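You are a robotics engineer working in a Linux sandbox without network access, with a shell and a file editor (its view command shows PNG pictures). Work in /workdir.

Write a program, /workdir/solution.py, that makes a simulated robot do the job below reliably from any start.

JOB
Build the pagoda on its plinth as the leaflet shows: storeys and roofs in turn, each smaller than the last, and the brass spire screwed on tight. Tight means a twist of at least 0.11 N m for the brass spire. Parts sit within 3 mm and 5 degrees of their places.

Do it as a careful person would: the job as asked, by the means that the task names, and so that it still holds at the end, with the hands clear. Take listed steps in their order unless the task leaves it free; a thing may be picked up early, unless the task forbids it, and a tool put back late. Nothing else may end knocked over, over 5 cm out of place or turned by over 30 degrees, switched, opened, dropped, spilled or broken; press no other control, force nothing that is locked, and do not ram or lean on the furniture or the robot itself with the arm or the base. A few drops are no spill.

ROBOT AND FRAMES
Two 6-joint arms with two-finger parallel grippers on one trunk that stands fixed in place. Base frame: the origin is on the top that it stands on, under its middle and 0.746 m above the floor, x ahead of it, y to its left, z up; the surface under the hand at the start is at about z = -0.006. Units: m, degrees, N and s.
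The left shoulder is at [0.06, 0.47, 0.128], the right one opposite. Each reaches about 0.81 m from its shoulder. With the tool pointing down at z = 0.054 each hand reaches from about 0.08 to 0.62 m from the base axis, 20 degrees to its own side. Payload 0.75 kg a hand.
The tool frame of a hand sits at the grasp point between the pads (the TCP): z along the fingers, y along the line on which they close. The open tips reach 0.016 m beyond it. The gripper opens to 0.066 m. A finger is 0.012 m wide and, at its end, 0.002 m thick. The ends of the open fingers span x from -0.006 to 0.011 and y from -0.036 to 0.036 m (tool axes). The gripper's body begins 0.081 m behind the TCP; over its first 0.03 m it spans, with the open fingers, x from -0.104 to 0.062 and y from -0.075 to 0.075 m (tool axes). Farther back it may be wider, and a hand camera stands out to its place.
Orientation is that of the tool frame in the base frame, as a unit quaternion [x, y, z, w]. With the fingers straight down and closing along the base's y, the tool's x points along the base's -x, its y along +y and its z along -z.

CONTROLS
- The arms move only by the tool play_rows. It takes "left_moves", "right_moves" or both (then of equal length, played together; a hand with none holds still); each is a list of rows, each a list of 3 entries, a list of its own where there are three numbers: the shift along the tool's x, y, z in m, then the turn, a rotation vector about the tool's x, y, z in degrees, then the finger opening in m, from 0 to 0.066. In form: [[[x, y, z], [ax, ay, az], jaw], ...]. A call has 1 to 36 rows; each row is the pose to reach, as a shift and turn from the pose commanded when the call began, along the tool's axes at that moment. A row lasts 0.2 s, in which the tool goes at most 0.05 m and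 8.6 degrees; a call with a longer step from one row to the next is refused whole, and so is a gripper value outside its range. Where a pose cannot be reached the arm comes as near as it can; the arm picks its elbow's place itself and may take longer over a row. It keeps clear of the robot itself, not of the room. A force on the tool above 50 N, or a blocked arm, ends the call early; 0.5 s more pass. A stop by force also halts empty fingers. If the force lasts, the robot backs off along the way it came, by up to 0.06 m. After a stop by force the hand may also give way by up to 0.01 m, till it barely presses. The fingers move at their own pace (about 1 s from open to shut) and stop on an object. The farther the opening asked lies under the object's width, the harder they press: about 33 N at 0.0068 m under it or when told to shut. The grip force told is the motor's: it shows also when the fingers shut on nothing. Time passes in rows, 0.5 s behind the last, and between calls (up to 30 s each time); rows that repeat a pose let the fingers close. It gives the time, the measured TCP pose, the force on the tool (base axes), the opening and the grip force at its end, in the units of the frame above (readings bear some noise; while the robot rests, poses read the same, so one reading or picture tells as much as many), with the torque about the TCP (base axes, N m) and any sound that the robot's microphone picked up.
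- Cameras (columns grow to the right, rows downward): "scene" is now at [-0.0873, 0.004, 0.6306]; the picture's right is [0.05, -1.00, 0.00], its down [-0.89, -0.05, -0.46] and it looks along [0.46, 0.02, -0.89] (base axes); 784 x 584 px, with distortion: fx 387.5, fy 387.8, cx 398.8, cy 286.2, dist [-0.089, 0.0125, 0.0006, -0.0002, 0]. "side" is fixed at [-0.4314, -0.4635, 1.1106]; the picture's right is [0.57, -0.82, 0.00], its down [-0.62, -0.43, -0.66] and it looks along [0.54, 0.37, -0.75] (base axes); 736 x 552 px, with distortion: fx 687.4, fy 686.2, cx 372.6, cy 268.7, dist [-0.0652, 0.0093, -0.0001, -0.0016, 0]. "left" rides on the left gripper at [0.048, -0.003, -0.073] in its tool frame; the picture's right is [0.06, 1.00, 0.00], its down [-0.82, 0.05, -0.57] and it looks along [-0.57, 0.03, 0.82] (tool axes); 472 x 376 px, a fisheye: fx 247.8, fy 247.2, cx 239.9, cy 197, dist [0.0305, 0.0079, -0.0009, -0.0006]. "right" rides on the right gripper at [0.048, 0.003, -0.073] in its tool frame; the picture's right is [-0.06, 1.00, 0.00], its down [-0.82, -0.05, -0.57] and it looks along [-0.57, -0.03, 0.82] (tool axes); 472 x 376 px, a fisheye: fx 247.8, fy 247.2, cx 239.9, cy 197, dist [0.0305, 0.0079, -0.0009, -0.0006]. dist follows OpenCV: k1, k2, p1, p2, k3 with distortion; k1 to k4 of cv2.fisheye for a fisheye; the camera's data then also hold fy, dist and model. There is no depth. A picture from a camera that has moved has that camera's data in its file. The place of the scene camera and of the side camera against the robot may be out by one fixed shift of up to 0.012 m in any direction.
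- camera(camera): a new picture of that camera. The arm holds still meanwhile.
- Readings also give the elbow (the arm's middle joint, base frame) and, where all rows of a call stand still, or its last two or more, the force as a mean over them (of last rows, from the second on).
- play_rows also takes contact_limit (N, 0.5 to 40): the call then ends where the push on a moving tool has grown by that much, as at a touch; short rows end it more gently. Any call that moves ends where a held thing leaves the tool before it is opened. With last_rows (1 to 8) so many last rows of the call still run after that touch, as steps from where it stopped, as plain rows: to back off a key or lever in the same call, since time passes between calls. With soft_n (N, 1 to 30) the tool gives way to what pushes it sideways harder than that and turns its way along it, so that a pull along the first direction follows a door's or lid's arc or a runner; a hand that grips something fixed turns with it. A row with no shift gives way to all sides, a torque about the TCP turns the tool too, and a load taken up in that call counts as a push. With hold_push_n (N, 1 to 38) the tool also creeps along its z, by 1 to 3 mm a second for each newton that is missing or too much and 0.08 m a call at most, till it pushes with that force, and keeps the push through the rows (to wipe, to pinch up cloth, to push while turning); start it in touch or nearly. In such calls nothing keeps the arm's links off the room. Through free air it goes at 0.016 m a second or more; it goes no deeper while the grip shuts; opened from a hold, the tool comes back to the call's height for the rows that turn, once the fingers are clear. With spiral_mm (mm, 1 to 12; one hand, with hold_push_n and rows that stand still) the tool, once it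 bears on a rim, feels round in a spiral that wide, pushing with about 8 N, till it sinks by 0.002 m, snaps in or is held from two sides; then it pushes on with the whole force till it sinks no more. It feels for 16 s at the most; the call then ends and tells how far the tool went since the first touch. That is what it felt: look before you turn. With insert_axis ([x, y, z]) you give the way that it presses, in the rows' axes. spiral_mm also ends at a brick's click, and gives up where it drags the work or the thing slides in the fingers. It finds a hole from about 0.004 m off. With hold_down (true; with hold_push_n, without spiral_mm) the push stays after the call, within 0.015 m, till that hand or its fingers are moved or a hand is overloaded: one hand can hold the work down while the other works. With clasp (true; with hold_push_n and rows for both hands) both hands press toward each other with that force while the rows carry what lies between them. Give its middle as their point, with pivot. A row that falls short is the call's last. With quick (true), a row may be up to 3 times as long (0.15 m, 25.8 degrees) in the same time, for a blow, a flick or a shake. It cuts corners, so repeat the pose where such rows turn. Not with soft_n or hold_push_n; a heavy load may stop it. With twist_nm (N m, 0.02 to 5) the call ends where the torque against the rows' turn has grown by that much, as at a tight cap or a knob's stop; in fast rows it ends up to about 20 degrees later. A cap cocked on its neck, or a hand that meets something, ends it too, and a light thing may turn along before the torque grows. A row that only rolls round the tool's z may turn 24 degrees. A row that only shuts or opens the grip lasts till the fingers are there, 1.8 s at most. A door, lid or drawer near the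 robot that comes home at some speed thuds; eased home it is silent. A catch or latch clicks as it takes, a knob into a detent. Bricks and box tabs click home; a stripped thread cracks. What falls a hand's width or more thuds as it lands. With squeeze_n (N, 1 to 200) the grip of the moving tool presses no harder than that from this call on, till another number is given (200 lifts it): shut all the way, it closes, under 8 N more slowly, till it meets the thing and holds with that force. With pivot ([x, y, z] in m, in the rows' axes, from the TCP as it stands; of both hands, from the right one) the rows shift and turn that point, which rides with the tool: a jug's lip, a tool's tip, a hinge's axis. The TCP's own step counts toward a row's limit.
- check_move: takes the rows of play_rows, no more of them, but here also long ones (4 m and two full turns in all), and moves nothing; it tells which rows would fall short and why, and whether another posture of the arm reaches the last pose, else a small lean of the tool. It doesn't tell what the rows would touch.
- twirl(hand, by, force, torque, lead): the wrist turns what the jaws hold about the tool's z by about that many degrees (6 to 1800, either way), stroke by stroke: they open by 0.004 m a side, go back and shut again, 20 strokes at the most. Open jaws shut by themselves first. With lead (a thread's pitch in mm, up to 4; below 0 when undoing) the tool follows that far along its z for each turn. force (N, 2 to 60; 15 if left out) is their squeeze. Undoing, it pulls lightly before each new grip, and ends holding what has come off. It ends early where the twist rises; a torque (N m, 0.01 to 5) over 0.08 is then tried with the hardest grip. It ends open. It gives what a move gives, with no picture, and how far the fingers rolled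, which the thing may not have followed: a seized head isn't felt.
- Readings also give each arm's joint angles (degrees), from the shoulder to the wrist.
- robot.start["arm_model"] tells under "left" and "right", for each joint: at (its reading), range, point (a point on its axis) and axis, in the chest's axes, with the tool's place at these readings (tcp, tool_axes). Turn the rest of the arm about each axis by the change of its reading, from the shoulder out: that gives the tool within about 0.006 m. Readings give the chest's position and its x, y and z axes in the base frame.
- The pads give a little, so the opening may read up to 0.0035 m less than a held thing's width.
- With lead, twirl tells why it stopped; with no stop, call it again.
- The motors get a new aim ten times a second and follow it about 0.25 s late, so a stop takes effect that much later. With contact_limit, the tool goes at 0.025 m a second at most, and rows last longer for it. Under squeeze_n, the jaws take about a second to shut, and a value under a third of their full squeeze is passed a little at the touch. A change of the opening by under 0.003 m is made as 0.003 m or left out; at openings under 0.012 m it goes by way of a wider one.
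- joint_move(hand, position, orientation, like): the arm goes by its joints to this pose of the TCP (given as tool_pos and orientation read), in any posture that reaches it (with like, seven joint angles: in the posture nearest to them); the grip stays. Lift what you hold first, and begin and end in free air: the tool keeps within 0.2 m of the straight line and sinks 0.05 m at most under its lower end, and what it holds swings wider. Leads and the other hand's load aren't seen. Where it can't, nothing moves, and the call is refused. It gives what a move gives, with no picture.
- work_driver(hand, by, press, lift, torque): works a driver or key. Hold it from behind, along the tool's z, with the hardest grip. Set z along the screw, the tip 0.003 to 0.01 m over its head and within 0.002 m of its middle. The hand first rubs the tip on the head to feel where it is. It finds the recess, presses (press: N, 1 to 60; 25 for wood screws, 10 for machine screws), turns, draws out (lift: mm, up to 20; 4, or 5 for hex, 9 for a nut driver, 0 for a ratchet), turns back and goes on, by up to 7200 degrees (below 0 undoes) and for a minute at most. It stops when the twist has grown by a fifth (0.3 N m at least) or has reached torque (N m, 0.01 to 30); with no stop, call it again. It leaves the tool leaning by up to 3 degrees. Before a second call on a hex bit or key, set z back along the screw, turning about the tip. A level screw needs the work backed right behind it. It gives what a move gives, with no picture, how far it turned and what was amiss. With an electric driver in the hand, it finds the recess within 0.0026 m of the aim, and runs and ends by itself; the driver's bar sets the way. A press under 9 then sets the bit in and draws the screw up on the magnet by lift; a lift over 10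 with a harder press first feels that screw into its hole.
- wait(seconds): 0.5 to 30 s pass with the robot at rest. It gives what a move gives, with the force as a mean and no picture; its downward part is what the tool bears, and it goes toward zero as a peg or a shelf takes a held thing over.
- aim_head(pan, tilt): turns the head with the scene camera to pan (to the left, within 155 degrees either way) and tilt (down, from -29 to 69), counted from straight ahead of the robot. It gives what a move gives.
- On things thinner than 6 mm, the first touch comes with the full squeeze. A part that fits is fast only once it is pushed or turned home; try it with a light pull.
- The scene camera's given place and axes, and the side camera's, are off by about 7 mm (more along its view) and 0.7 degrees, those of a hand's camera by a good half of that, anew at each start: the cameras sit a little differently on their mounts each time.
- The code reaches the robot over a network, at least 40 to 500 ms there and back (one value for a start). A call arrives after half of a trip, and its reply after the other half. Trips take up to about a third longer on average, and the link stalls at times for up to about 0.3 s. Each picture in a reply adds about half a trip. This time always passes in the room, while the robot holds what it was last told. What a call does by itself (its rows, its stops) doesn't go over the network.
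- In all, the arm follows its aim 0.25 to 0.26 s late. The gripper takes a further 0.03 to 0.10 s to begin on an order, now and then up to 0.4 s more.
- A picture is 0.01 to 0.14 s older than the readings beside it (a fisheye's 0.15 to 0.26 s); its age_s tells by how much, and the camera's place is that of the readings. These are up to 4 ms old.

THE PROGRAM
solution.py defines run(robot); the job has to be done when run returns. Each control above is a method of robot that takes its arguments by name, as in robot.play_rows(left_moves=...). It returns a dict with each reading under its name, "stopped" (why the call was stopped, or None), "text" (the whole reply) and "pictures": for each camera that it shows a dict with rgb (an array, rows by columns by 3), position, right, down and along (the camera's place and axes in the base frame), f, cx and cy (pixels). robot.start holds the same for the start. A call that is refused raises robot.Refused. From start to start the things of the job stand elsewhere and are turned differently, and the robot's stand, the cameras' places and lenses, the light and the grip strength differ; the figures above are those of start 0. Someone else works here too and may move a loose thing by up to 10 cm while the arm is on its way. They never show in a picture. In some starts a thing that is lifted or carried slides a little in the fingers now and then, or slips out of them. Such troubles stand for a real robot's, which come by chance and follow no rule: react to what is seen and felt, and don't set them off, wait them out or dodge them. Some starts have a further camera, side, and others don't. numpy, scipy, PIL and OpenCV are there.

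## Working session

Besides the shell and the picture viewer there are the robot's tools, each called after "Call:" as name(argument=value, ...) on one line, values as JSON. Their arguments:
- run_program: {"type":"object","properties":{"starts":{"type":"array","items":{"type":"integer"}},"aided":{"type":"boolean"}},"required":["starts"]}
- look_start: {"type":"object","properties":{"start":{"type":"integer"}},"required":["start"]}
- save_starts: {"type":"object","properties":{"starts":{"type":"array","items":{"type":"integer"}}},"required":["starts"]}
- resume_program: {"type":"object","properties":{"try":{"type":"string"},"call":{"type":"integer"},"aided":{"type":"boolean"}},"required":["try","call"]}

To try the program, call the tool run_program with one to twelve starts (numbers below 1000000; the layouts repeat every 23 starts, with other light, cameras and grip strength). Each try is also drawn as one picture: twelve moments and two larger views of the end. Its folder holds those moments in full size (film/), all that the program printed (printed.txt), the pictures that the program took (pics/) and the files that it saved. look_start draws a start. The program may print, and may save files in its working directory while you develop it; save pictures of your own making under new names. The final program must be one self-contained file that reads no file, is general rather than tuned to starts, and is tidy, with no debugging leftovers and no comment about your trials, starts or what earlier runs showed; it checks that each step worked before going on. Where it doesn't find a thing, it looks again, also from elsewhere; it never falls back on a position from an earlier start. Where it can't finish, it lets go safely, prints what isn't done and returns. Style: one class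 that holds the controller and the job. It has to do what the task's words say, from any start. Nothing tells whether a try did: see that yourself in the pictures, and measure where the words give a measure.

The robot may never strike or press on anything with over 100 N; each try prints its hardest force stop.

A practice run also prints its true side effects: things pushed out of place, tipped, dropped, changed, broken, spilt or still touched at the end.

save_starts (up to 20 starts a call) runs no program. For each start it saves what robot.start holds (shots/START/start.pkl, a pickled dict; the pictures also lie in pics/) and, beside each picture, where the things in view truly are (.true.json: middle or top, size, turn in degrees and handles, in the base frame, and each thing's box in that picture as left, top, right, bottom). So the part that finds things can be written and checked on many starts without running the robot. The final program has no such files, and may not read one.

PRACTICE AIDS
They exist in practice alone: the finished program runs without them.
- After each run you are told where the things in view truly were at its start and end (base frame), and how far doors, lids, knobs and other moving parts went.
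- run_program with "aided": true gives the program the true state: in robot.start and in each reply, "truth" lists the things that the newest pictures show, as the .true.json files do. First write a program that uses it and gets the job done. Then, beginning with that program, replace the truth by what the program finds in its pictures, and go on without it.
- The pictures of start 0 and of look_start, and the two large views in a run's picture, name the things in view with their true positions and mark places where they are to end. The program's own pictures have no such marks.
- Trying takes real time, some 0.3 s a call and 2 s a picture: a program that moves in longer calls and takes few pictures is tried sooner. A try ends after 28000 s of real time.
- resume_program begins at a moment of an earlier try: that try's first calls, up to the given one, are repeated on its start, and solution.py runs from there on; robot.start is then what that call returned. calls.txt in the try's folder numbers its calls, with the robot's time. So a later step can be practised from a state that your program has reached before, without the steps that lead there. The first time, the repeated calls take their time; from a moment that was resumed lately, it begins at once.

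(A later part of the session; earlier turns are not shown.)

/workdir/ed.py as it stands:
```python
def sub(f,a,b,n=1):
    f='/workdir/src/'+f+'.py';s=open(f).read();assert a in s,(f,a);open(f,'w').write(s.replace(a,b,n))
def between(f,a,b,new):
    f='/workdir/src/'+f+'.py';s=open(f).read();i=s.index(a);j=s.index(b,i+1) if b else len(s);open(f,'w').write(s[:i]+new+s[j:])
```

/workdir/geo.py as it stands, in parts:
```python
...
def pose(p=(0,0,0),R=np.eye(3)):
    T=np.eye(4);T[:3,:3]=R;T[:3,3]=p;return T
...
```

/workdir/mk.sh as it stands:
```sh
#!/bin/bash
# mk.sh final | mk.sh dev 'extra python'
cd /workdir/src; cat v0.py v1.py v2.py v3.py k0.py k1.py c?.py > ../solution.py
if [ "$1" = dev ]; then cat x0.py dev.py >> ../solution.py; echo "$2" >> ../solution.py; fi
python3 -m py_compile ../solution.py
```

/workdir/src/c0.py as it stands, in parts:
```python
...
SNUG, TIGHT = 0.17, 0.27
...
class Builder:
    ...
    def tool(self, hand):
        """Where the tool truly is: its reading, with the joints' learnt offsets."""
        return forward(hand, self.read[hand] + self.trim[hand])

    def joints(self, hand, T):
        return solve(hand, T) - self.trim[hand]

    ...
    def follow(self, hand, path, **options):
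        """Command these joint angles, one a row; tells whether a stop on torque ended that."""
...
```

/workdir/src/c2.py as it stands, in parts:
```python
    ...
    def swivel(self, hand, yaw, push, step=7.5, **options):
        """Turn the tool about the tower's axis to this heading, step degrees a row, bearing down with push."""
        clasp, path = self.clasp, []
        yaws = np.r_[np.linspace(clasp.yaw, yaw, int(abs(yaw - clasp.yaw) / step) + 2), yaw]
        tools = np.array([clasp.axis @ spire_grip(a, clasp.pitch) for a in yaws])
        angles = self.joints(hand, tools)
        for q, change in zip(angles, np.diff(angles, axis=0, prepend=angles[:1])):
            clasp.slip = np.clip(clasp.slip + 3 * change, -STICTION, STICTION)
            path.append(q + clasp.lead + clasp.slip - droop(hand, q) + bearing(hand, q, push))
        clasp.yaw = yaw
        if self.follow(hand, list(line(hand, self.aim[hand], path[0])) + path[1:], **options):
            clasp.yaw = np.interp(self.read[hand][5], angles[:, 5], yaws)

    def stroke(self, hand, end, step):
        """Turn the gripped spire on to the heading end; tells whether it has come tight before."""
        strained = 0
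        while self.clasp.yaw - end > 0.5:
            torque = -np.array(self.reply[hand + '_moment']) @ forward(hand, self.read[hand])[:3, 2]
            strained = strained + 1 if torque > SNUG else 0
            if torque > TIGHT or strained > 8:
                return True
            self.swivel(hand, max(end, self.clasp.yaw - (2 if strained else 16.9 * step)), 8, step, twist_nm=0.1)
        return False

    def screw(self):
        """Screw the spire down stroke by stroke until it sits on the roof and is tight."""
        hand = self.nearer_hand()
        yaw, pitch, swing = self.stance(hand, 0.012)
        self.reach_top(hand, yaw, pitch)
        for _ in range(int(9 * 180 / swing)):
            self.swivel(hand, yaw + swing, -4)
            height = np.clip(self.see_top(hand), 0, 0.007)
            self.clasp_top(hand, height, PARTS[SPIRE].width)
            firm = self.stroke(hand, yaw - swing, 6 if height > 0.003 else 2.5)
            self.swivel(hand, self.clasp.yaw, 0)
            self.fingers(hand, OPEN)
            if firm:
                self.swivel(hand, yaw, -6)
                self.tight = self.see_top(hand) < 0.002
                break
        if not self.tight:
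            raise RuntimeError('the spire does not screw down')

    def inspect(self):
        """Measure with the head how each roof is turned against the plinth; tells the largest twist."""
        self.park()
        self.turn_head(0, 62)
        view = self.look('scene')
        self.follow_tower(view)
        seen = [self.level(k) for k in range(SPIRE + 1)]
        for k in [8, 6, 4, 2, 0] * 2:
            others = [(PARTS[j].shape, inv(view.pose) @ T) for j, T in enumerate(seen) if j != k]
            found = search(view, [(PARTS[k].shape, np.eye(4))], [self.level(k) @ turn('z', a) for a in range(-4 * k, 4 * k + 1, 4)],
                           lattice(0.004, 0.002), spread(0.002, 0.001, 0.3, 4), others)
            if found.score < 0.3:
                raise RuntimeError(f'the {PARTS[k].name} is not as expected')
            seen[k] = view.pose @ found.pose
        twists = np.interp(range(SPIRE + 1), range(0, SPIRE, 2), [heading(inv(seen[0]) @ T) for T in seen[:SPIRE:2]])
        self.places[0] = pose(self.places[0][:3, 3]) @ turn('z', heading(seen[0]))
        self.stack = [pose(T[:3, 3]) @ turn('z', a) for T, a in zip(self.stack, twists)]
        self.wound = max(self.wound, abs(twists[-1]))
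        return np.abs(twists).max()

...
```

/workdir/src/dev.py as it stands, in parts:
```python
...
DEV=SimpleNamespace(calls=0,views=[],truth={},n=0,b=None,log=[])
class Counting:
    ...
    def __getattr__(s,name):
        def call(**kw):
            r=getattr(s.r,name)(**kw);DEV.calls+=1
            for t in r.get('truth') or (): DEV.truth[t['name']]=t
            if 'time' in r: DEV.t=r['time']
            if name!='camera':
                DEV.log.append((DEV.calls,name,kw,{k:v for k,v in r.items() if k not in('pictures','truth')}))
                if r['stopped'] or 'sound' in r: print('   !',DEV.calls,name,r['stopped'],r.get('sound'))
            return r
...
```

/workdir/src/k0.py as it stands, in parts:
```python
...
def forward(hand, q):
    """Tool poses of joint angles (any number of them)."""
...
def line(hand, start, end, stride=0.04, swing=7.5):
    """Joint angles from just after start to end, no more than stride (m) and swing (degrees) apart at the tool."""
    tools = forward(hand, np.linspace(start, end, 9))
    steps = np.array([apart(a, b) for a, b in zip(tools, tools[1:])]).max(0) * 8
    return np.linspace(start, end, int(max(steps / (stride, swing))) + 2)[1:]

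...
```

```bash
cd /workdir; grep -v approach runs/025_start0/printed.txt | cut -c1-150 | head -130
```

```text
395 stance ('right', 0.012) (np.float64(76.95230414231592), 0, 150)
396  top 0.70 0.79 h 5.9 [165.9 -19.4 258.2] 76.0 true [0. 0. 5.] yaw -110.0 tilt 0 roof 165.0 0 plinth 166.0 t 0
397   swivel 147.0 -4 [-0.2  0.1  3. ] M -0.06 [-3.5, -5.7, -2.5] 0.066
398  top 0.49 0.71 h 5.9 [165.1 -18.4 257.7] 76.1 true [0. 0. 5.] yaw -110.0 tilt 0 roof 165.0 0 plinth 166.0 t 655.7
   ! 403 play_rows stopped in row 4 (right hand): the torque grew by the amount asked; the commanded pose is now the measured one None
403   swivel 138.4 8 [-2.  -3.   0.1] M -0.07 [-2.8, -5.3, 0.3] 0.0213
404   swivel 37.0 8 [-0.8 -2.  -0.1] M 0.07 [0.6, -5.0, 0.3] 0.0213
405   swivel 7.0 8 [-1.7 -0.3 -0.1] M 0.04 [0.1, -6.2, -1.0] 0.0213
406   swivel 7.0 0 [-1.5  1.5  1.3] M 0.06 [-0.3, -3.8, -1.5] 0.0213
409   swivel 147.0 -4 [-1.7  0.4 14.8] M -0.08 [-0.2, -0.3, -0.1] 0.0658
410  top 0.55 0.73 h 5.3 [163.3 -19.1 257.8] 68.9 true [0. 0. 5.] yaw 113.0 tilt 0 roof 159.0 0 plinth 166.0 t 680.4
   ! 415 play_rows stopped in row 4 (right hand): the torque grew by the amount asked; the commanded pose is now the measured one None
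415   swivel 140.8 8 [-1.2 -3.7 -0.3] M -0.05 [-2.4, -4.2, 0.0] 0.0216
   ! 416 play_rows stopped in row 13 (right hand): the torque grew by the amount asked; the commanded pose is now the measured one None
416   swivel 72.8 8 [-2.9 -3.4 -1.1] M -0.01 [0.1, 1.1, 1.6] 0.0216
   ! 417 play_rows stopped in row 3 (right hand): the torque grew by the amount asked; the commanded pose is now the measured one None
417   swivel 64.6 8 [-2.2 -2.6 -1.1] M -0.04 [1.0, 2.9, 3.0] 0.0216
   ! 418 play_rows stopped in row 3 (right hand): the torque grew by the amount asked; the commanded pose is now the measured one None
418   swivel 62.8 8 [-2.  -1.8 -1.2] M -0.03 [0.6, 3.4, 3.7] 0.0216
   ! 419 play_rows stopped in row 3 (right hand): the torque grew by the amount asked; the commanded pose is now the measured one None
419   swivel 62.2 8 [-2.2 -1.4 -1.4] M -0.03 [1.2, 3.9, 4.0] 0.0216
   ! 420 play_rows stopped in row 4 (right hand): the torque grew by the amount asked; the commanded pose is now the measured one None
420   swivel 58.7 8 [-2.5 -1.5 -1.2] M -0.05 [0.1, 4.2, 4.1] 0.0216
   ! 421 play_rows stopped in row 3 (right hand): the torque grew by the amount asked; the commanded pose is now the measured one None
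421   swivel 58.2 8 [-2.1 -0.9 -1.2] M -0.05 [1.3, 3.4, 5.0] 0.0216
   ! 422 play_rows stopped in row 3 (right hand): the torque grew by the amount asked; the commanded pose is now the measured one None
422   swivel 56.9 8 [-2.4 -0.6 -1. ] M 0.00 [0.2, 3.7, 4.3] 0.0216
   ! 423 play_rows stopped in row 4 (right hand): the torque grew by the amount asked; the commanded pose is now the measured one None
423   swivel 53.5 8 [-2.  -0.7 -1. ] M -0.05 [0.4, 3.8, 4.6] 0.0216
   ! 424 play_rows stopped in row 3 (right hand): the torque grew by the amount asked; the commanded pose is now the measured one None
424   swivel 52.4 8 [-2.5 -0.2 -1.2] M -0.01 [0.8, 2.8, 4.1] 0.0216
   ! 425 play_rows stopped in row 3 (right hand): the torque grew by the amount asked; the commanded pose is now the measured one None
425   swivel 51.0 8 [-2.6  0.  -1.2] M -0.09 [0.9, 3.4, 5.1] 0.0216
   ! 426 play_rows stopped in row 3 (right hand): the torque grew by the amount asked; the commanded pose is now the measured one None
426   swivel 50.4 8 [-3.1 -0.3 -0.9] M 0.00 [0.2, 2.3, 1.2] 0.0216
   ! 427 play_rows stopped in row 3 (right hand): the torque grew by the amount asked; the commanded pose is now the measured one None
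427   swivel 47.8 8 [-2.8 -0.9 -1.3] M -0.03 [0.5, 4.6, 5.2] 0.0216
   ! 428 play_rows stopped in row 3 (right hand): the torque grew by the amount asked; the commanded pose is now the measured one None
428   swivel 46.8 8 [-2.  -0.6 -0.9] M -0.03 [0.9, 2.9, 3.8] 0.0216
   ! 429 play_rows stopped in row 4 (right hand): the torque grew by the amount asked; the commanded pose is now the measured one None
429   swivel 42.9 8 [-2.4 -1.2 -1. ] M -0.05 [-0.1, 3.0, 4.9] 0.0216
   ! 430 play_rows stopped in row 3 (right hand): the torque grew by the amount asked; the commanded pose is now the measured one None
430   swivel 42.4 8 [-1.8 -1.5 -1. ] M -0.07 [0.8, 2.6, 3.7] 0.0216
   ! 431 play_rows stopped in row 4 (right hand): the torque grew by the amount asked; the commanded pose is now the measured one None
431   swivel 39.4 8 [-2.1 -1.4 -1. ] M -0.06 [-0.1, 3.4, 4.4] 0.0216
   ! 432 play_rows stopped in row 4 (right hand): the torque grew by the amount asked; the commanded pose is now the measured one None
432   swivel 36.7 8 [-3.3 -1.7 -1. ] M -0.02 [1.0, 4.5, 5.6] 0.0216
   ! 433 play_rows stopped in row 3 (right hand): the torque grew by the amount asked; the commanded pose is now the measured one None
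433   swivel 35.3 8 [-2.9 -1.9 -1.1] M -0.06 [-0.3, 3.7, 5.0] 0.0216
   ! 434 play_rows stopped in row 3 (right hand): the torque grew by the amount asked; the commanded pose is now the measured one None
434   swivel 34.1 8 [-3.5 -1.8 -0.8] M -0.03 [0.4, 3.5, 5.3] 0.0216
   ! 435 play_rows stopped in row 3 (right hand): the torque grew by the amount asked; the commanded pose is now the measured one None
435   swivel 33.7 8 [-2.  -1.3 -1. ] M -0.08 [1.8, 3.8, 5.0] 0.0216
   ! 436 play_rows stopped in row 3 (right hand): the torque grew by the amount asked; the commanded pose is now the measured one None
436   swivel 32.2 8 [-2.7 -1.5 -0.9] M -0.03 [0.1, 4.0, 5.0] 0.0216
   ! 437 play_rows stopped in row 3 (right hand): the torque grew by the amount asked; the commanded pose is now the measured one None
437   swivel 32.0 8 [-2.2 -1.2 -1. ] M -0.04 [0.9, 3.1, 4.5] 0.0216
   ! 438 play_rows stopped in row 3 (right hand): the torque grew by the amount asked; the commanded pose is now the measured one None
438   swivel 30.5 8 [-2.5 -1.2 -0.9] M -0.06 [0.4, 3.7, 3.5] 0.0216
   ! 439 play_rows stopped in row 3 (right hand): the torque grew by the amount asked; the commanded pose is now the measured one None
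439   swivel 28.1 8 [-3.1 -1.8 -1.1] M -0.08 [0.5, 4.6, 4.3] 0.0216
   ! 440 play_rows stopped in row 3 (right hand): the torque grew by the amount asked; the commanded pose is now the measured one None
440   swivel 27.5 8 [-2.2 -1.2 -1.3] M -0.03 [0.8, 3.8, 4.2] 0.0216
   ! 441 play_rows stopped in row 4 (right hand): the torque grew by the amount asked; the commanded pose is now the measured one None
441   swivel 25.4 8 [-2.6 -2.2 -1.1] M -0.00 [-0.5, 4.6, 5.0] 0.0216
   ! 442 play_rows stopped in row 3 (right hand): the torque grew by the amount asked; the commanded pose is now the measured one None
442   swivel 24.8 8 [-2.4 -2.  -1.1] M -0.05 [1.3, 4.9, 4.7] 0.0216
   ! 443 play_rows stopped in row 3 (right hand): the torque grew by the amount asked; the commanded pose is now the measured one None
443   swivel 23.6 8 [-2.4 -1.5 -0.9] M -0.04 [-0.8, 4.7, 4.3] 0.0216
   ! 444 play_rows stopped in row 3 (right hand): the torque grew by the amount asked; the commanded pose is now the measured one None
444   swivel 23.0 8 [-2.2 -1.  -1.1] M -0.05 [0.1, 3.8, 5.1] 0.0216
   ! 445 play_rows stopped in row 4 (right hand): the torque grew by the amount asked; the commanded pose is now the measured one None
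445   swivel 19.1 8 [-2.6 -1.9 -1.1] M -0.05 [0.0, 4.3, 5.1] 0.0216
   ! 446 play_rows stopped in row 3 (right hand): the torque grew by the amount asked; the commanded pose is now the measured one None
446   swivel 17.7 8 [-1.9 -1.9 -0.9] M -0.07 [1.1, 4.0, 4.7] 0.0216
   ! 447 play_rows stopped in row 3 (right hand): the torque grew by the amount asked; the commanded pose is now the measured one None
447   swivel 17.6 8 [-1.7 -1.4 -1. ] M -0.05 [0.4, 4.9, 5.4] 0.0216
   ! 448 play_rows stopped in row 3 (right hand): the torque grew by the amount asked; the commanded pose is now the measured one None
448   swivel 16.0 8 [-2.1 -1.1 -0.7] M -0.01 [-0.6, 5.0, 5.6] 0.0216
   ! 449 play_rows stopped in row 3 (right hand): the torque grew by the amount asked; the commanded pose is now the measured one None
449   swivel 14.5 8 [-1.9 -1.6 -1.1] M -0.04 [0.9, 4.3, 5.8] 0.0216
   ! 450 play_rows stopped in row 2 (right hand): the torque grew by the amount asked; the commanded pose is now the measured one None
450   swivel 14.1 8 [-1.7 -1.5 -1.1] M -0.06 [0.4, 4.4, 5.6] 0.0216
   ! 451 play_rows stopped in row 3 (right hand): the torque grew by the amount asked; the commanded pose is now the measured one None
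451   swivel 13.3 8 [-1.6 -1.5 -1.1] M -0.03 [-0.1, 4.5, 5.6] 0.0216
   ! 452 play_rows stopped in row 3 (right hand): the torque grew by the amount asked; the commanded pose is now the measured one None
452   swivel 12.5 8 [-1.5 -1.4 -1. ] M -0.03 [-0.4, 4.9, 5.9] 0.0216
   ! 453 play_rows stopped in row 2 (right hand): the torque grew by the amount asked; the commanded pose is now the measured one None
453   swivel 12.4 8 [-1.4 -1.2 -0.8] M -0.04 [0.0, 3.0, 3.0] 0.0216
454   swivel 7.0 8 [-2.4 -2.3 -0.9] M 0.02 [0.9, -2.9, 3.7] 0.0216
455   swivel 7.0 0 [-2.4 -2.1 -0.7] M -0.07 [0.4, -3.4, -0.2] 0.0216
458   swivel 147.0 -4 [-3.6 -3.6  5.2] M -0.06 [-2.3, -6.0, -3.1] 0.0655
459  top 0.50 0.72 h 5.1 [163.  -21.4 257.4] 83.4 true [0. 0. 5.] yaw -26.0 tilt 0 roof 173.0 0 plinth 166.0 t 748.7
   ! 464 play_rows stopped in row 14 (right hand): the torque grew by the amount asked; the commanded pose is now the measured one None
464   swivel 74.1 8 [-2.9 -2.1 -0.8] M -0.05 [0.3, 2.5, 1.5] 0.0218
   ! 465 play_rows stopped in row 3 (right hand): the torque grew by the amount asked; the commanded pose is now the measured one None
465   swivel 73.9 8 [-2.5 -0.8 -1.3] M -0.06 [0.7, 2.8, 3.1] 0.0218
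   ! 466 play_rows stopped in row 4 (right hand): the torque grew by the amount asked; the commanded pose is now the measured one None
466   swivel 69.9 8 [-2.1  0.7 -1.5] M -0.05 [0.4, 2.7, 5.3] 0.0218
   ! 467 play_rows stopped in row 3 (right hand): the torque grew by the amount asked; the commanded pose is now the measured one None
467   swivel 68.3 8 [-2.4  0.3 -1.4] M -0.05 [0.2, 0.3, 2.7] 0.0218
   ! 468 play_rows stopped in row 3 (right hand): the torque grew by the amount asked; the commanded pose is now the measured one None
468   swivel 67.7 8 [-2.   1.  -1.3] M -0.04 [0.0, 2.7, 4.1] 0.0218
   ! 469 play_rows stopped in row 3 (right hand): the torque grew by the amount asked; the commanded pose is now the measured one None
469   swivel 66.0 8 [-1.9  0.8 -1.1] M -0.07 [0.1, 2.7, 2.2] 0.0218
   ! 470 play_rows stopped in row 4 (right hand): the torque grew by the amount asked; the commanded pose is now the measured one None
470   swivel 63.5 8 [-1.5  1.5 -1.2] M -0.05 [-0.2, 3.7, 3.7] 0.0218
   ! 471 play_rows stopped in row 4 (right hand): the torque grew by the amount asked; the commanded pose is now the measured one None
471   swivel 58.9 8 [-1.3  1.  -1.3] M -0.02 [0.3, 3.7, 5.0] 0.0218
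   ! 472 play_rows stopped in row 3 (right hand): the torque grew by the amount asked; the commanded pose is now the measured one None
472   swivel 57.3 8 [-2.4  1.6 -1. ] M -0.03 [0.7, 3.8, 4.0] 0.0218
   ! 473 play_rows stopped in row 4 (right hand): the torque grew by the amount asked; the commanded pose is now the measured one None
473   swivel 54.6 8 [-1.6  1.6 -1.4] M -0.05 [0.5, 4.4, 2.8] 0.0218
   ! 474 play_rows stopped in row 3 (right hand): the torque grew by the amount asked; the commanded pose is now the measured one None
474   swivel 52.9 8 [-1.8  2.  -1.4] M -0.06 [-0.3, 2.8, 4.8] 0.0218
   ! 475 play_rows stopped in row 3 (right hand): the torque grew by the amount asked; the commanded pose is now the measured one None
475   swivel 52.8 8 [-2.7  1.9 -1.3] M -0.02 [0.9, 4.2, 4.1] 0.0218
   ! 476 play_rows stopped in row 3 (right hand): the torque grew by the amount asked; the commanded pose is now the measured one None
476   swivel 51.0 8 [-2.1  2.3 -1.4] M -0.02 [0.6, 3.9, 5.7] 0.0218
   ! 477 play_rows stopped in row 3 (right hand): the torque grew by the amount asked; the commanded pose is now the measured one None
477   swivel 49.4 8 [-1.8  2.7 -1.2] M -0.04 [-0.3, 4.0, 3.9] 0.0218
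   ! 478 play_rows stopped in row 3 (right hand): the torque grew by the amount asked; the commanded pose is now the measured one None
478   swivel 48.6 8 [-1.8  2.6 -1.2] M -0.07 [0.7, 3.9, 3.8] 0.0218
   ! 479 play_rows stopped in row 3 (right hand): the torque grew by the amount asked; the commanded pose is now the measured one None
479   swivel 46.2 8 [-1.8  2.3 -1.1] M -0.05 [1.2, 5.1, 4.9] 0.0218
   ! 480 play_rows stopped in row 3 (right hand): the torque grew by the amount asked; the commanded pose is now the measured one None
480   swivel 46.0 8 [-1.1  0.9 -0.8] M -0.06 [0.4, 1.9, 1.5] 0.0218
   ! 481 play_rows stopped in row 3 (right hand): the torque grew by the amount asked; the commanded pose is now the measured one None
481   swivel 45.2 8 [-2.2  2.8 -1.2] M -0.04 [0.6, 4.2, 4.2] 0.0218
   ! 482 play_rows stopped in row 3 (right hand): the torque grew by the amount asked; the commanded pose is now the measured one None
```

View /workdir/runs/025_start0/film.png

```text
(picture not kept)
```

```bash
cd /workdir && grep -v approach runs/025_start0/printed.txt | sed -e 's/play_rows stopped in row \([0-9]*\).*/row \1/' | awk '/ top /{print; next} /row/{printf "[r%s]",$4; next} /swivel/{for(i=1;i<=NF;i++) if($i=="M") printf "%s:%s ",$3,$(i+1)}' | cut -c1-900 | tail -n +5; grep -v approach runs/025_start0/printed.txt | sed -n '/^74[5-9]/,/^758/p' | cut -c1-120
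```

```text
[r14]74.1:-0.05 [r3]73.9:-0.06 [r4]69.9:-0.05 [r3]68.3:-0.05 [r3]67.7:-0.04 [r3]66.0:-0.07 [r4]63.5:-0.05 [r4]58.9:-0.02 [r3]57.3:-0.03 [r4]54.6:-0.05 [r3]52.9:-0.06 [r3]52.8:-0.02 [r3]51.0:-0.02 [r3]49.4:-0.04 [r3]48.6:-0.07 [r3]46.2:-0.05 [r3]46.0:-0.06 [r3]45.2:-0.04 [r3]44.4:0.01 [r4]38.5:-0.04 [r3]37.7:-0.01 [r3]37.3:-0.07 [r3]36.1:-0.05 [r3]34.9:-0.01 [r4]31.8:-0.04 [r3]30.9:-0.06 [r3]30.2:-0.09 [r3]29.5:-0.08 [r3]29.1:-0.04 [r4]26.0:-0.05 [r3]25.3:-0.03 [r3]25.2:-0.07 [r4]22.3:-0.01 [r3]21.5:-0.06 [r3]20.6:-0.06 [r3]20.1:-0.05 [r3]19.5:-0.08 [r3]18.4:-0.01 [r3]17.7:-0.06 [r3]15.7:-0.06 [r2]15.2:-0.06 [r4]13.2:-0.07 [r3]12.9:-0.07 [r3]11.5:-0.04 [r3]10.0:-0.06 [r3]8.9:-0.03 [r3]8.6:-0.05 [r3]7.2:-0.01 7.2:0.01 147.0:-0.03 516  top 0.58 0.71 h 4.7 [164.8 -21.1 257.5] 89.6 true [0. 0. 4.] yaw -166.0 tilt 0 roof 179.0 0 plinth 166.0 t 826.0
[r8]113.4:-0.04 12.0:0.07 7.0:0.02 7.0:0.01 147.0:-0.06 527  top 0.52 0.71 h 4.3 [164.6 -20.1 257.3] 85.8 true [0. 0. 4.] yaw 53.0 tilt 0 roof 175.0 0 plinth 166.0 t 851.2
[r4]136.2:-0.04 [r13]73.7:-0.02 [r3]73.3:-0.04 [r4]68.0:-0.08 [r3]67.8:-0.08 [r3]67.4:-0.05 7.0:0.01 7.0:0.06 147.0:-0.09 543  top 0.53 0.72 h 3.9 [163.4 -21.8 257.3] 84.1 true [0. 0. 3.] yaw -86.0 tilt 0 roof 174.0 0 plinth 166.0 t 884.0
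[r5]131.5:-0.04 [r13]72.0:-0.01 [r3]71.6:-0.04 [r3]68.4:-0.05 [r3]67.4:-0.01 [r3]63.1:-0.03 [r3]62.1:-0.02 [r3]61.4:-0.01 [r3]58.9:-0.05 [r3]58.4:-0.04 [r3]57.4:-0.05 [r4]53.7:-0.02 [r4]50.3:-0.02 [r3]48.6:-0.05 [r3]47.2:-0.03 [r3]45.7:-0.02 [r3]44.5:-0.07 [r3]43.7:-0.07 [r3]41.7:-0.05 [r3]40.6:-0.02 [r3]40.1:-0.01 [r3]37.9:0.00 [r3]36.7:-0.04 [r3]36.0:-0.03 [r4]33.6:-0.07 [r3]31.6:-0.04 [r4]28.4:-0.03 [r3]27.2:-0.00 [r3]26.5:-0.05 [r3]25.4:-0.02 [r3]24.6:-0.03 [r3]23.6:-0.01 [r3]22.4:-0.03 [r3]20.8:-0.06 [r3]20.6:-0.08 [r2]20.3:-0.05 [r3]19.5:-0.04 [r4]16.7:-0.00 [r3]16.3:-0.09 [r4]7.4:-0.03 7.4:-0.02 147.0:-0.07 591  top 0.57 0.70 h 3.7 [163.9 -20.9 257.3] 90.6 true [0. 0. 3.] yaw 133.0 tilt 0 roof 180.0 0 plinth 166.0 t 952.3
[r4]136.4:-0.02 35.0:0.03 7.0:0.07 7.0:0.03 147.0:-0.02 603  top 0.54 0.70 h 3.0 [163.6 -20.2 257.6] 87.2 true [0. 0. 3.] yaw -7.0 tilt 0 roof 176.0 0 plinth 166.0 t 977.5
[r11]125.6:-0.05 [r3]125.3:-0.10 [r3]124.6:-0.03 82.4:0.03 40.1:0.04 7.0:0.00 7.0:-0.03 147.0:-0.03 618  top 0.52 0.74 h 2.9 [163.7 -22.2 257.2] 77.8 true [0. 0. 2.] yaw -147.0 tilt 0 roof 167.0 0 plinth 166.0 t 1016.8
[r16]113.8:-0.02 71.5:0.02 29.3:0.02 7.0:0.03 7.0:0.00 147.0:-0.06 633  top 0.47 0.72 h 2.1 [162.7 -20.4 257.7] 75.2 true [0. 0. 2.] yaw 73.0 tilt 0 roof 164.0 0 plinth 166.0 t 1057.3
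[r4]143.3:-0.03 101.0:0.02 58.8:0.05 16.5:0.05 7.0:0.06 7.0:-0.02 147.0:-0.03 646  top 0.47 0.72 h 1.6 [163.  -20.2 258. ] 73.3 true [0. 0. 2.] yaw -66.0 tilt 0 roof 163.0 0 plinth 166.0 t 1088.4
[r7]135.4:-0.04 93.2:0.06 50.9:0.02 8.7:0.07 7.0:0.05 7.0:0.00 147.0:0.03 659  top 0.47 0.72 h 1.1 [162.9 -21.5 258.2] 72.5 true [0. 0. 1.] yaw 154.0 tilt 0 roof 162.0 0 plinth 166.0 t 1123.0
[r9]129.7:-0.03 [r12]105.9:-0.03 [r3]105.7:-0.04 [r3]105.4:-0.01 [r11]83.1:-0.05 [r3]83.0:-0.08 [r3]82.8:-0.02 [r3]82.6:-0.03 40.4:0.01 7.0:0.02 7.0:0.02 147.0:-0.03 678  top 0.47 0.72 h 0.7 [162.8 -22.8 257.8] 75.4 true [0. 0. 1.] yaw 15.0 tilt 0 roof 165.0 0 plinth 166.0 t 1170.6
[r6]136.6:-0.06 [r7]125.1:-0.02 [r3]124.7:-0.08 [r3]124.7:-0.01 [r19]83.0:0.01 [r3]81.9:-0.06 39.7:0.00 7.0:0.02 7.0:0.01 147.0:-0.01 695  top 0.49 0.71 h 0.4 [164.4 -21.7 258.2] 74.7 true [0. 0. 0.] yaw -125.0 tilt 0 roof 164.0 0 plinth 166.0 t 1214.6
[r13]120.7:-0.05 [r7]111.1:-0.04 [r13]85.4:-0.01 [r2]84.9:-0.04 [r6]75.6:-0.05 [r3]75.5:-0.09 [r3]75.0:-0.06 [r4]69.7:-0.08 [r4]68.3:-0.03 [r4]63.1:-0.05 [r3]62.2:-0.02 [r3]62.0:-0.08 [r3]61.2:-0.07 [r3]58.8:-0.06 [r3]58.4:-0.09 [r4]55.5:-0.06 [r3]53.7:-0.07 [r4]51.0:-0.03 [r4]49.4:-0.03 [r3]49.1:-0.03 [r4]48.2:-0.03 [r3]47.7:-0.05 7.0:-0.02 7.0:-0.00 147.0:-0.04 726  top 0.49 0.70 h -0.4 [163.1 -22.8 258.7] 76.3 true [0. 0. 0.] yaw 96.0 tilt 0 roof 166.0 0 plinth 166.0 t 1273.7
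104.7:0.05 62.5:-0.01 20.2:0.02 7.0:0.03 7.0:0.02 147.0:-0.03 739  top 0.50 0.69 h -0.6 [163.8 -21.9 258.3] 74.4 true [0. 0. 0.] yaw -44.0 tilt 0 roof 164.0 0 plinth 166.0 t 1309.6
[r6]137.2:-0.03 [r3]137.0:-0.03 [r3]136.9:-0.01 [r3]136.8:-0.03 94.5:0.12 52.3:0.16 [r4]48.5:0.17 [r3]48.1:0.14 [r3]48.1:0.13 [r3]48.1:0.12 [r3]47.7:0.10 [r3]47.7:0.09 [r4]44.7:0.19 42.7:0.31 42.7:0.20 77.0:-0.04 761  top 0.65 0.82 h -0.3 [166.1 -22.9 257. ] 63.0 true [ 0.  0. -1.] yaw -122.0 tilt 0 roof 153.0 0 plinth 162.0 t 1352.8
765  top 0.66 0.79 h -0.1 [166.4 -22.3 257.8] 63.4 true [ 0.  0. -1.] yaw -122.0 tilt 0 roof 153.0 0 plinth 162.0 t 1365.0
63.4:-0.05 83.3:-0.08 57.3:0.05 79.3:-0.05 61.3:0.06 75.3:-0.02 65.3:0.08 71.3:-0.06 69.3:0.10 785  top 0.65 0.75 h 0.1 [167.8 -24.8 257.5] 69.2 true [ 0.  0. -1.] yaw -117.0 tilt 0 roof 159.0 0 plinth 162.0 t 1406.8
69.2:-0.10 86.8:-0.02 60.8:0.04 82.8:-0.04 64.8:0.06 78.8:-0.06 68.8:0.02 74.8:-0.05 72.8:0.02 
745   swivel 137.0 8 [-2.3 -2.3 -0.8] M -0.03 [1.4, 1.4, 1.5] 0.0216
   ! 746 play_rows stopped in row 3 (right hand): the torque grew by the amount asked; the commanded pose is now the mea
746   swivel 136.9 8 [-2.5 -2.4 -0.8] M -0.01 [0.9, 0.8, 1.8] 0.0216
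   ! 747 play_rows stopped in row 3 (right hand): the torque grew by the amount asked; the commanded pose is now the mea
747   swivel 136.8 8 [-2.6 -2.7 -0.7] M -0.03 [0.2, 1.1, 2.4] 0.0216
748   swivel 94.5 8 [-3.2 -4.8 -0.9] M 0.12 [2.7, 5.8, 7.1] 0.0216
749   swivel 52.3 8 [-2.5 -2.8 -0.7] M 0.16 [1.3, 0.3, 6.5] 0.0216
   ! 750 play_rows stopped in row 4 (right hand): the torque grew by the amount asked; the commanded pose is now the mea
750   swivel 48.5 8 [-2.7 -0.7 -0.5] M 0.17 [1.0, 3.6, 4.4] 0.0216
   ! 751 play_rows stopped in row 3 (right hand): the torque grew by the amount asked; the commanded pose is now the mea
751   swivel 48.1 8 [-2.5 -1.4 -0.5] M 0.14 [0.7, 0.9, 0.3] 0.0216
   ! 752 play_rows stopped in row 3 (right hand): the torque grew by the amount asked; the commanded pose is now the mea
752   swivel 48.1 8 [-2.1 -1.1 -0.5] M 0.13 [0.0, 2.5, 1.3] 0.0216
   ! 753 play_rows stopped in row 3 (right hand): the torque grew by the amount asked; the commanded pose is now the mea
753   swivel 48.1 8 [-2.2 -1.  -0.4] M 0.12 [0.8, 1.5, 1.0] 0.0216
   ! 754 play_rows stopped in row 3 (right hand): the torque grew by the amount asked; the commanded pose is now the mea
754   swivel 47.7 8 [-2.4 -0.6 -0.6] M 0.10 [0.4, 2.9, 2.6] 0.0216
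   ! 755 play_rows stopped in row 3 (right hand): the torque grew by the amount asked; the commanded pose is now the mea
755   swivel 47.7 8 [-2.2 -0.4 -0.6] M 0.09 [0.0, 2.3, 3.7] 0.0216
   ! 756 play_rows stopped in row 4 (right hand): the torque grew by the amount asked; the commanded pose is now the mea
756   swivel 44.7 8 [-2.1 -0.9 -0.8] M 0.19 [0.5, 4.0, 4.7] 0.0216
757   swivel 42.7 8 [-1.6 -2.5 -0.8] M 0.31 [1.3, 0.6, 5.8] 0.0216
758   swivel 42.7 0 [-1.7 -2.1 -0.6] M 0.20 [1.0, -2.3, 0.1] 0.0216
```

```bash
cd /workdir && python3 - <<'E'
from ed import *
between('c2',"        clasp.yaw = yaw\n        if self.follow","    def screw(",'''        if self.follow(hand, list(line(hand, self.aim[hand], path[0])) + path[1:], **options):
            clasp.yaw = np.interp(self.read[hand][5], angles[:, 5], yaws)
        else:
            miss = (tools[-1] - self.tool(hand))[:3, 3] * (1, 1, 0)
            clasp.yaw, clasp.lead = yaw, clasp.lead + self.joints(hand, pose(0.5 * miss) @ tools[-1]) - angles[-1]

    def stroke(self, hand, end, pace):
        """Turn the gripped spire on to the heading end; tells whether it has come tight before."""
        strained = 0
        while self.clasp.yaw - end > 0.5:
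            torque = -np.array(self.reply[hand + '_moment']) @ forward(hand, self.read[hand])[:3, 2]
            strained += torque > SNUG
            if torque > TIGHT or strained > 12:
                return True
            step = pace if torque < SNUG / 2 else 1.5
            self.swivel(hand, max(end, self.clasp.yaw - (2 if torque > SNUG else 17.9 * step)), 8, step, twist_nm=float(TIGHT - torque))
        return False

''')
sub('c2',"self.swivel(hand, yaw + swing, -4)","self.swivel(hand, yaw + swing, -3, 18, quick=True)")
sub('c2',"6 if height > 0.003 else 2.5)","7.5 if height > 0.0008 + swing / 180000 else 3)")
sub('c2',"range(-4 * k, 4 * k + 1, 4)","range(-3 * k - 12, 3 * k + 13, 3)")
sub('dev',"print('   !',DEV.calls,name,r['stopped'],r.get('sound'))","print('   !',DEV.calls,name,(r['stopped'] or '')[:70],r.get('sound'))")
E
./mk.sh dev 'VERBOSE=False'
```

```text
(no output)
```

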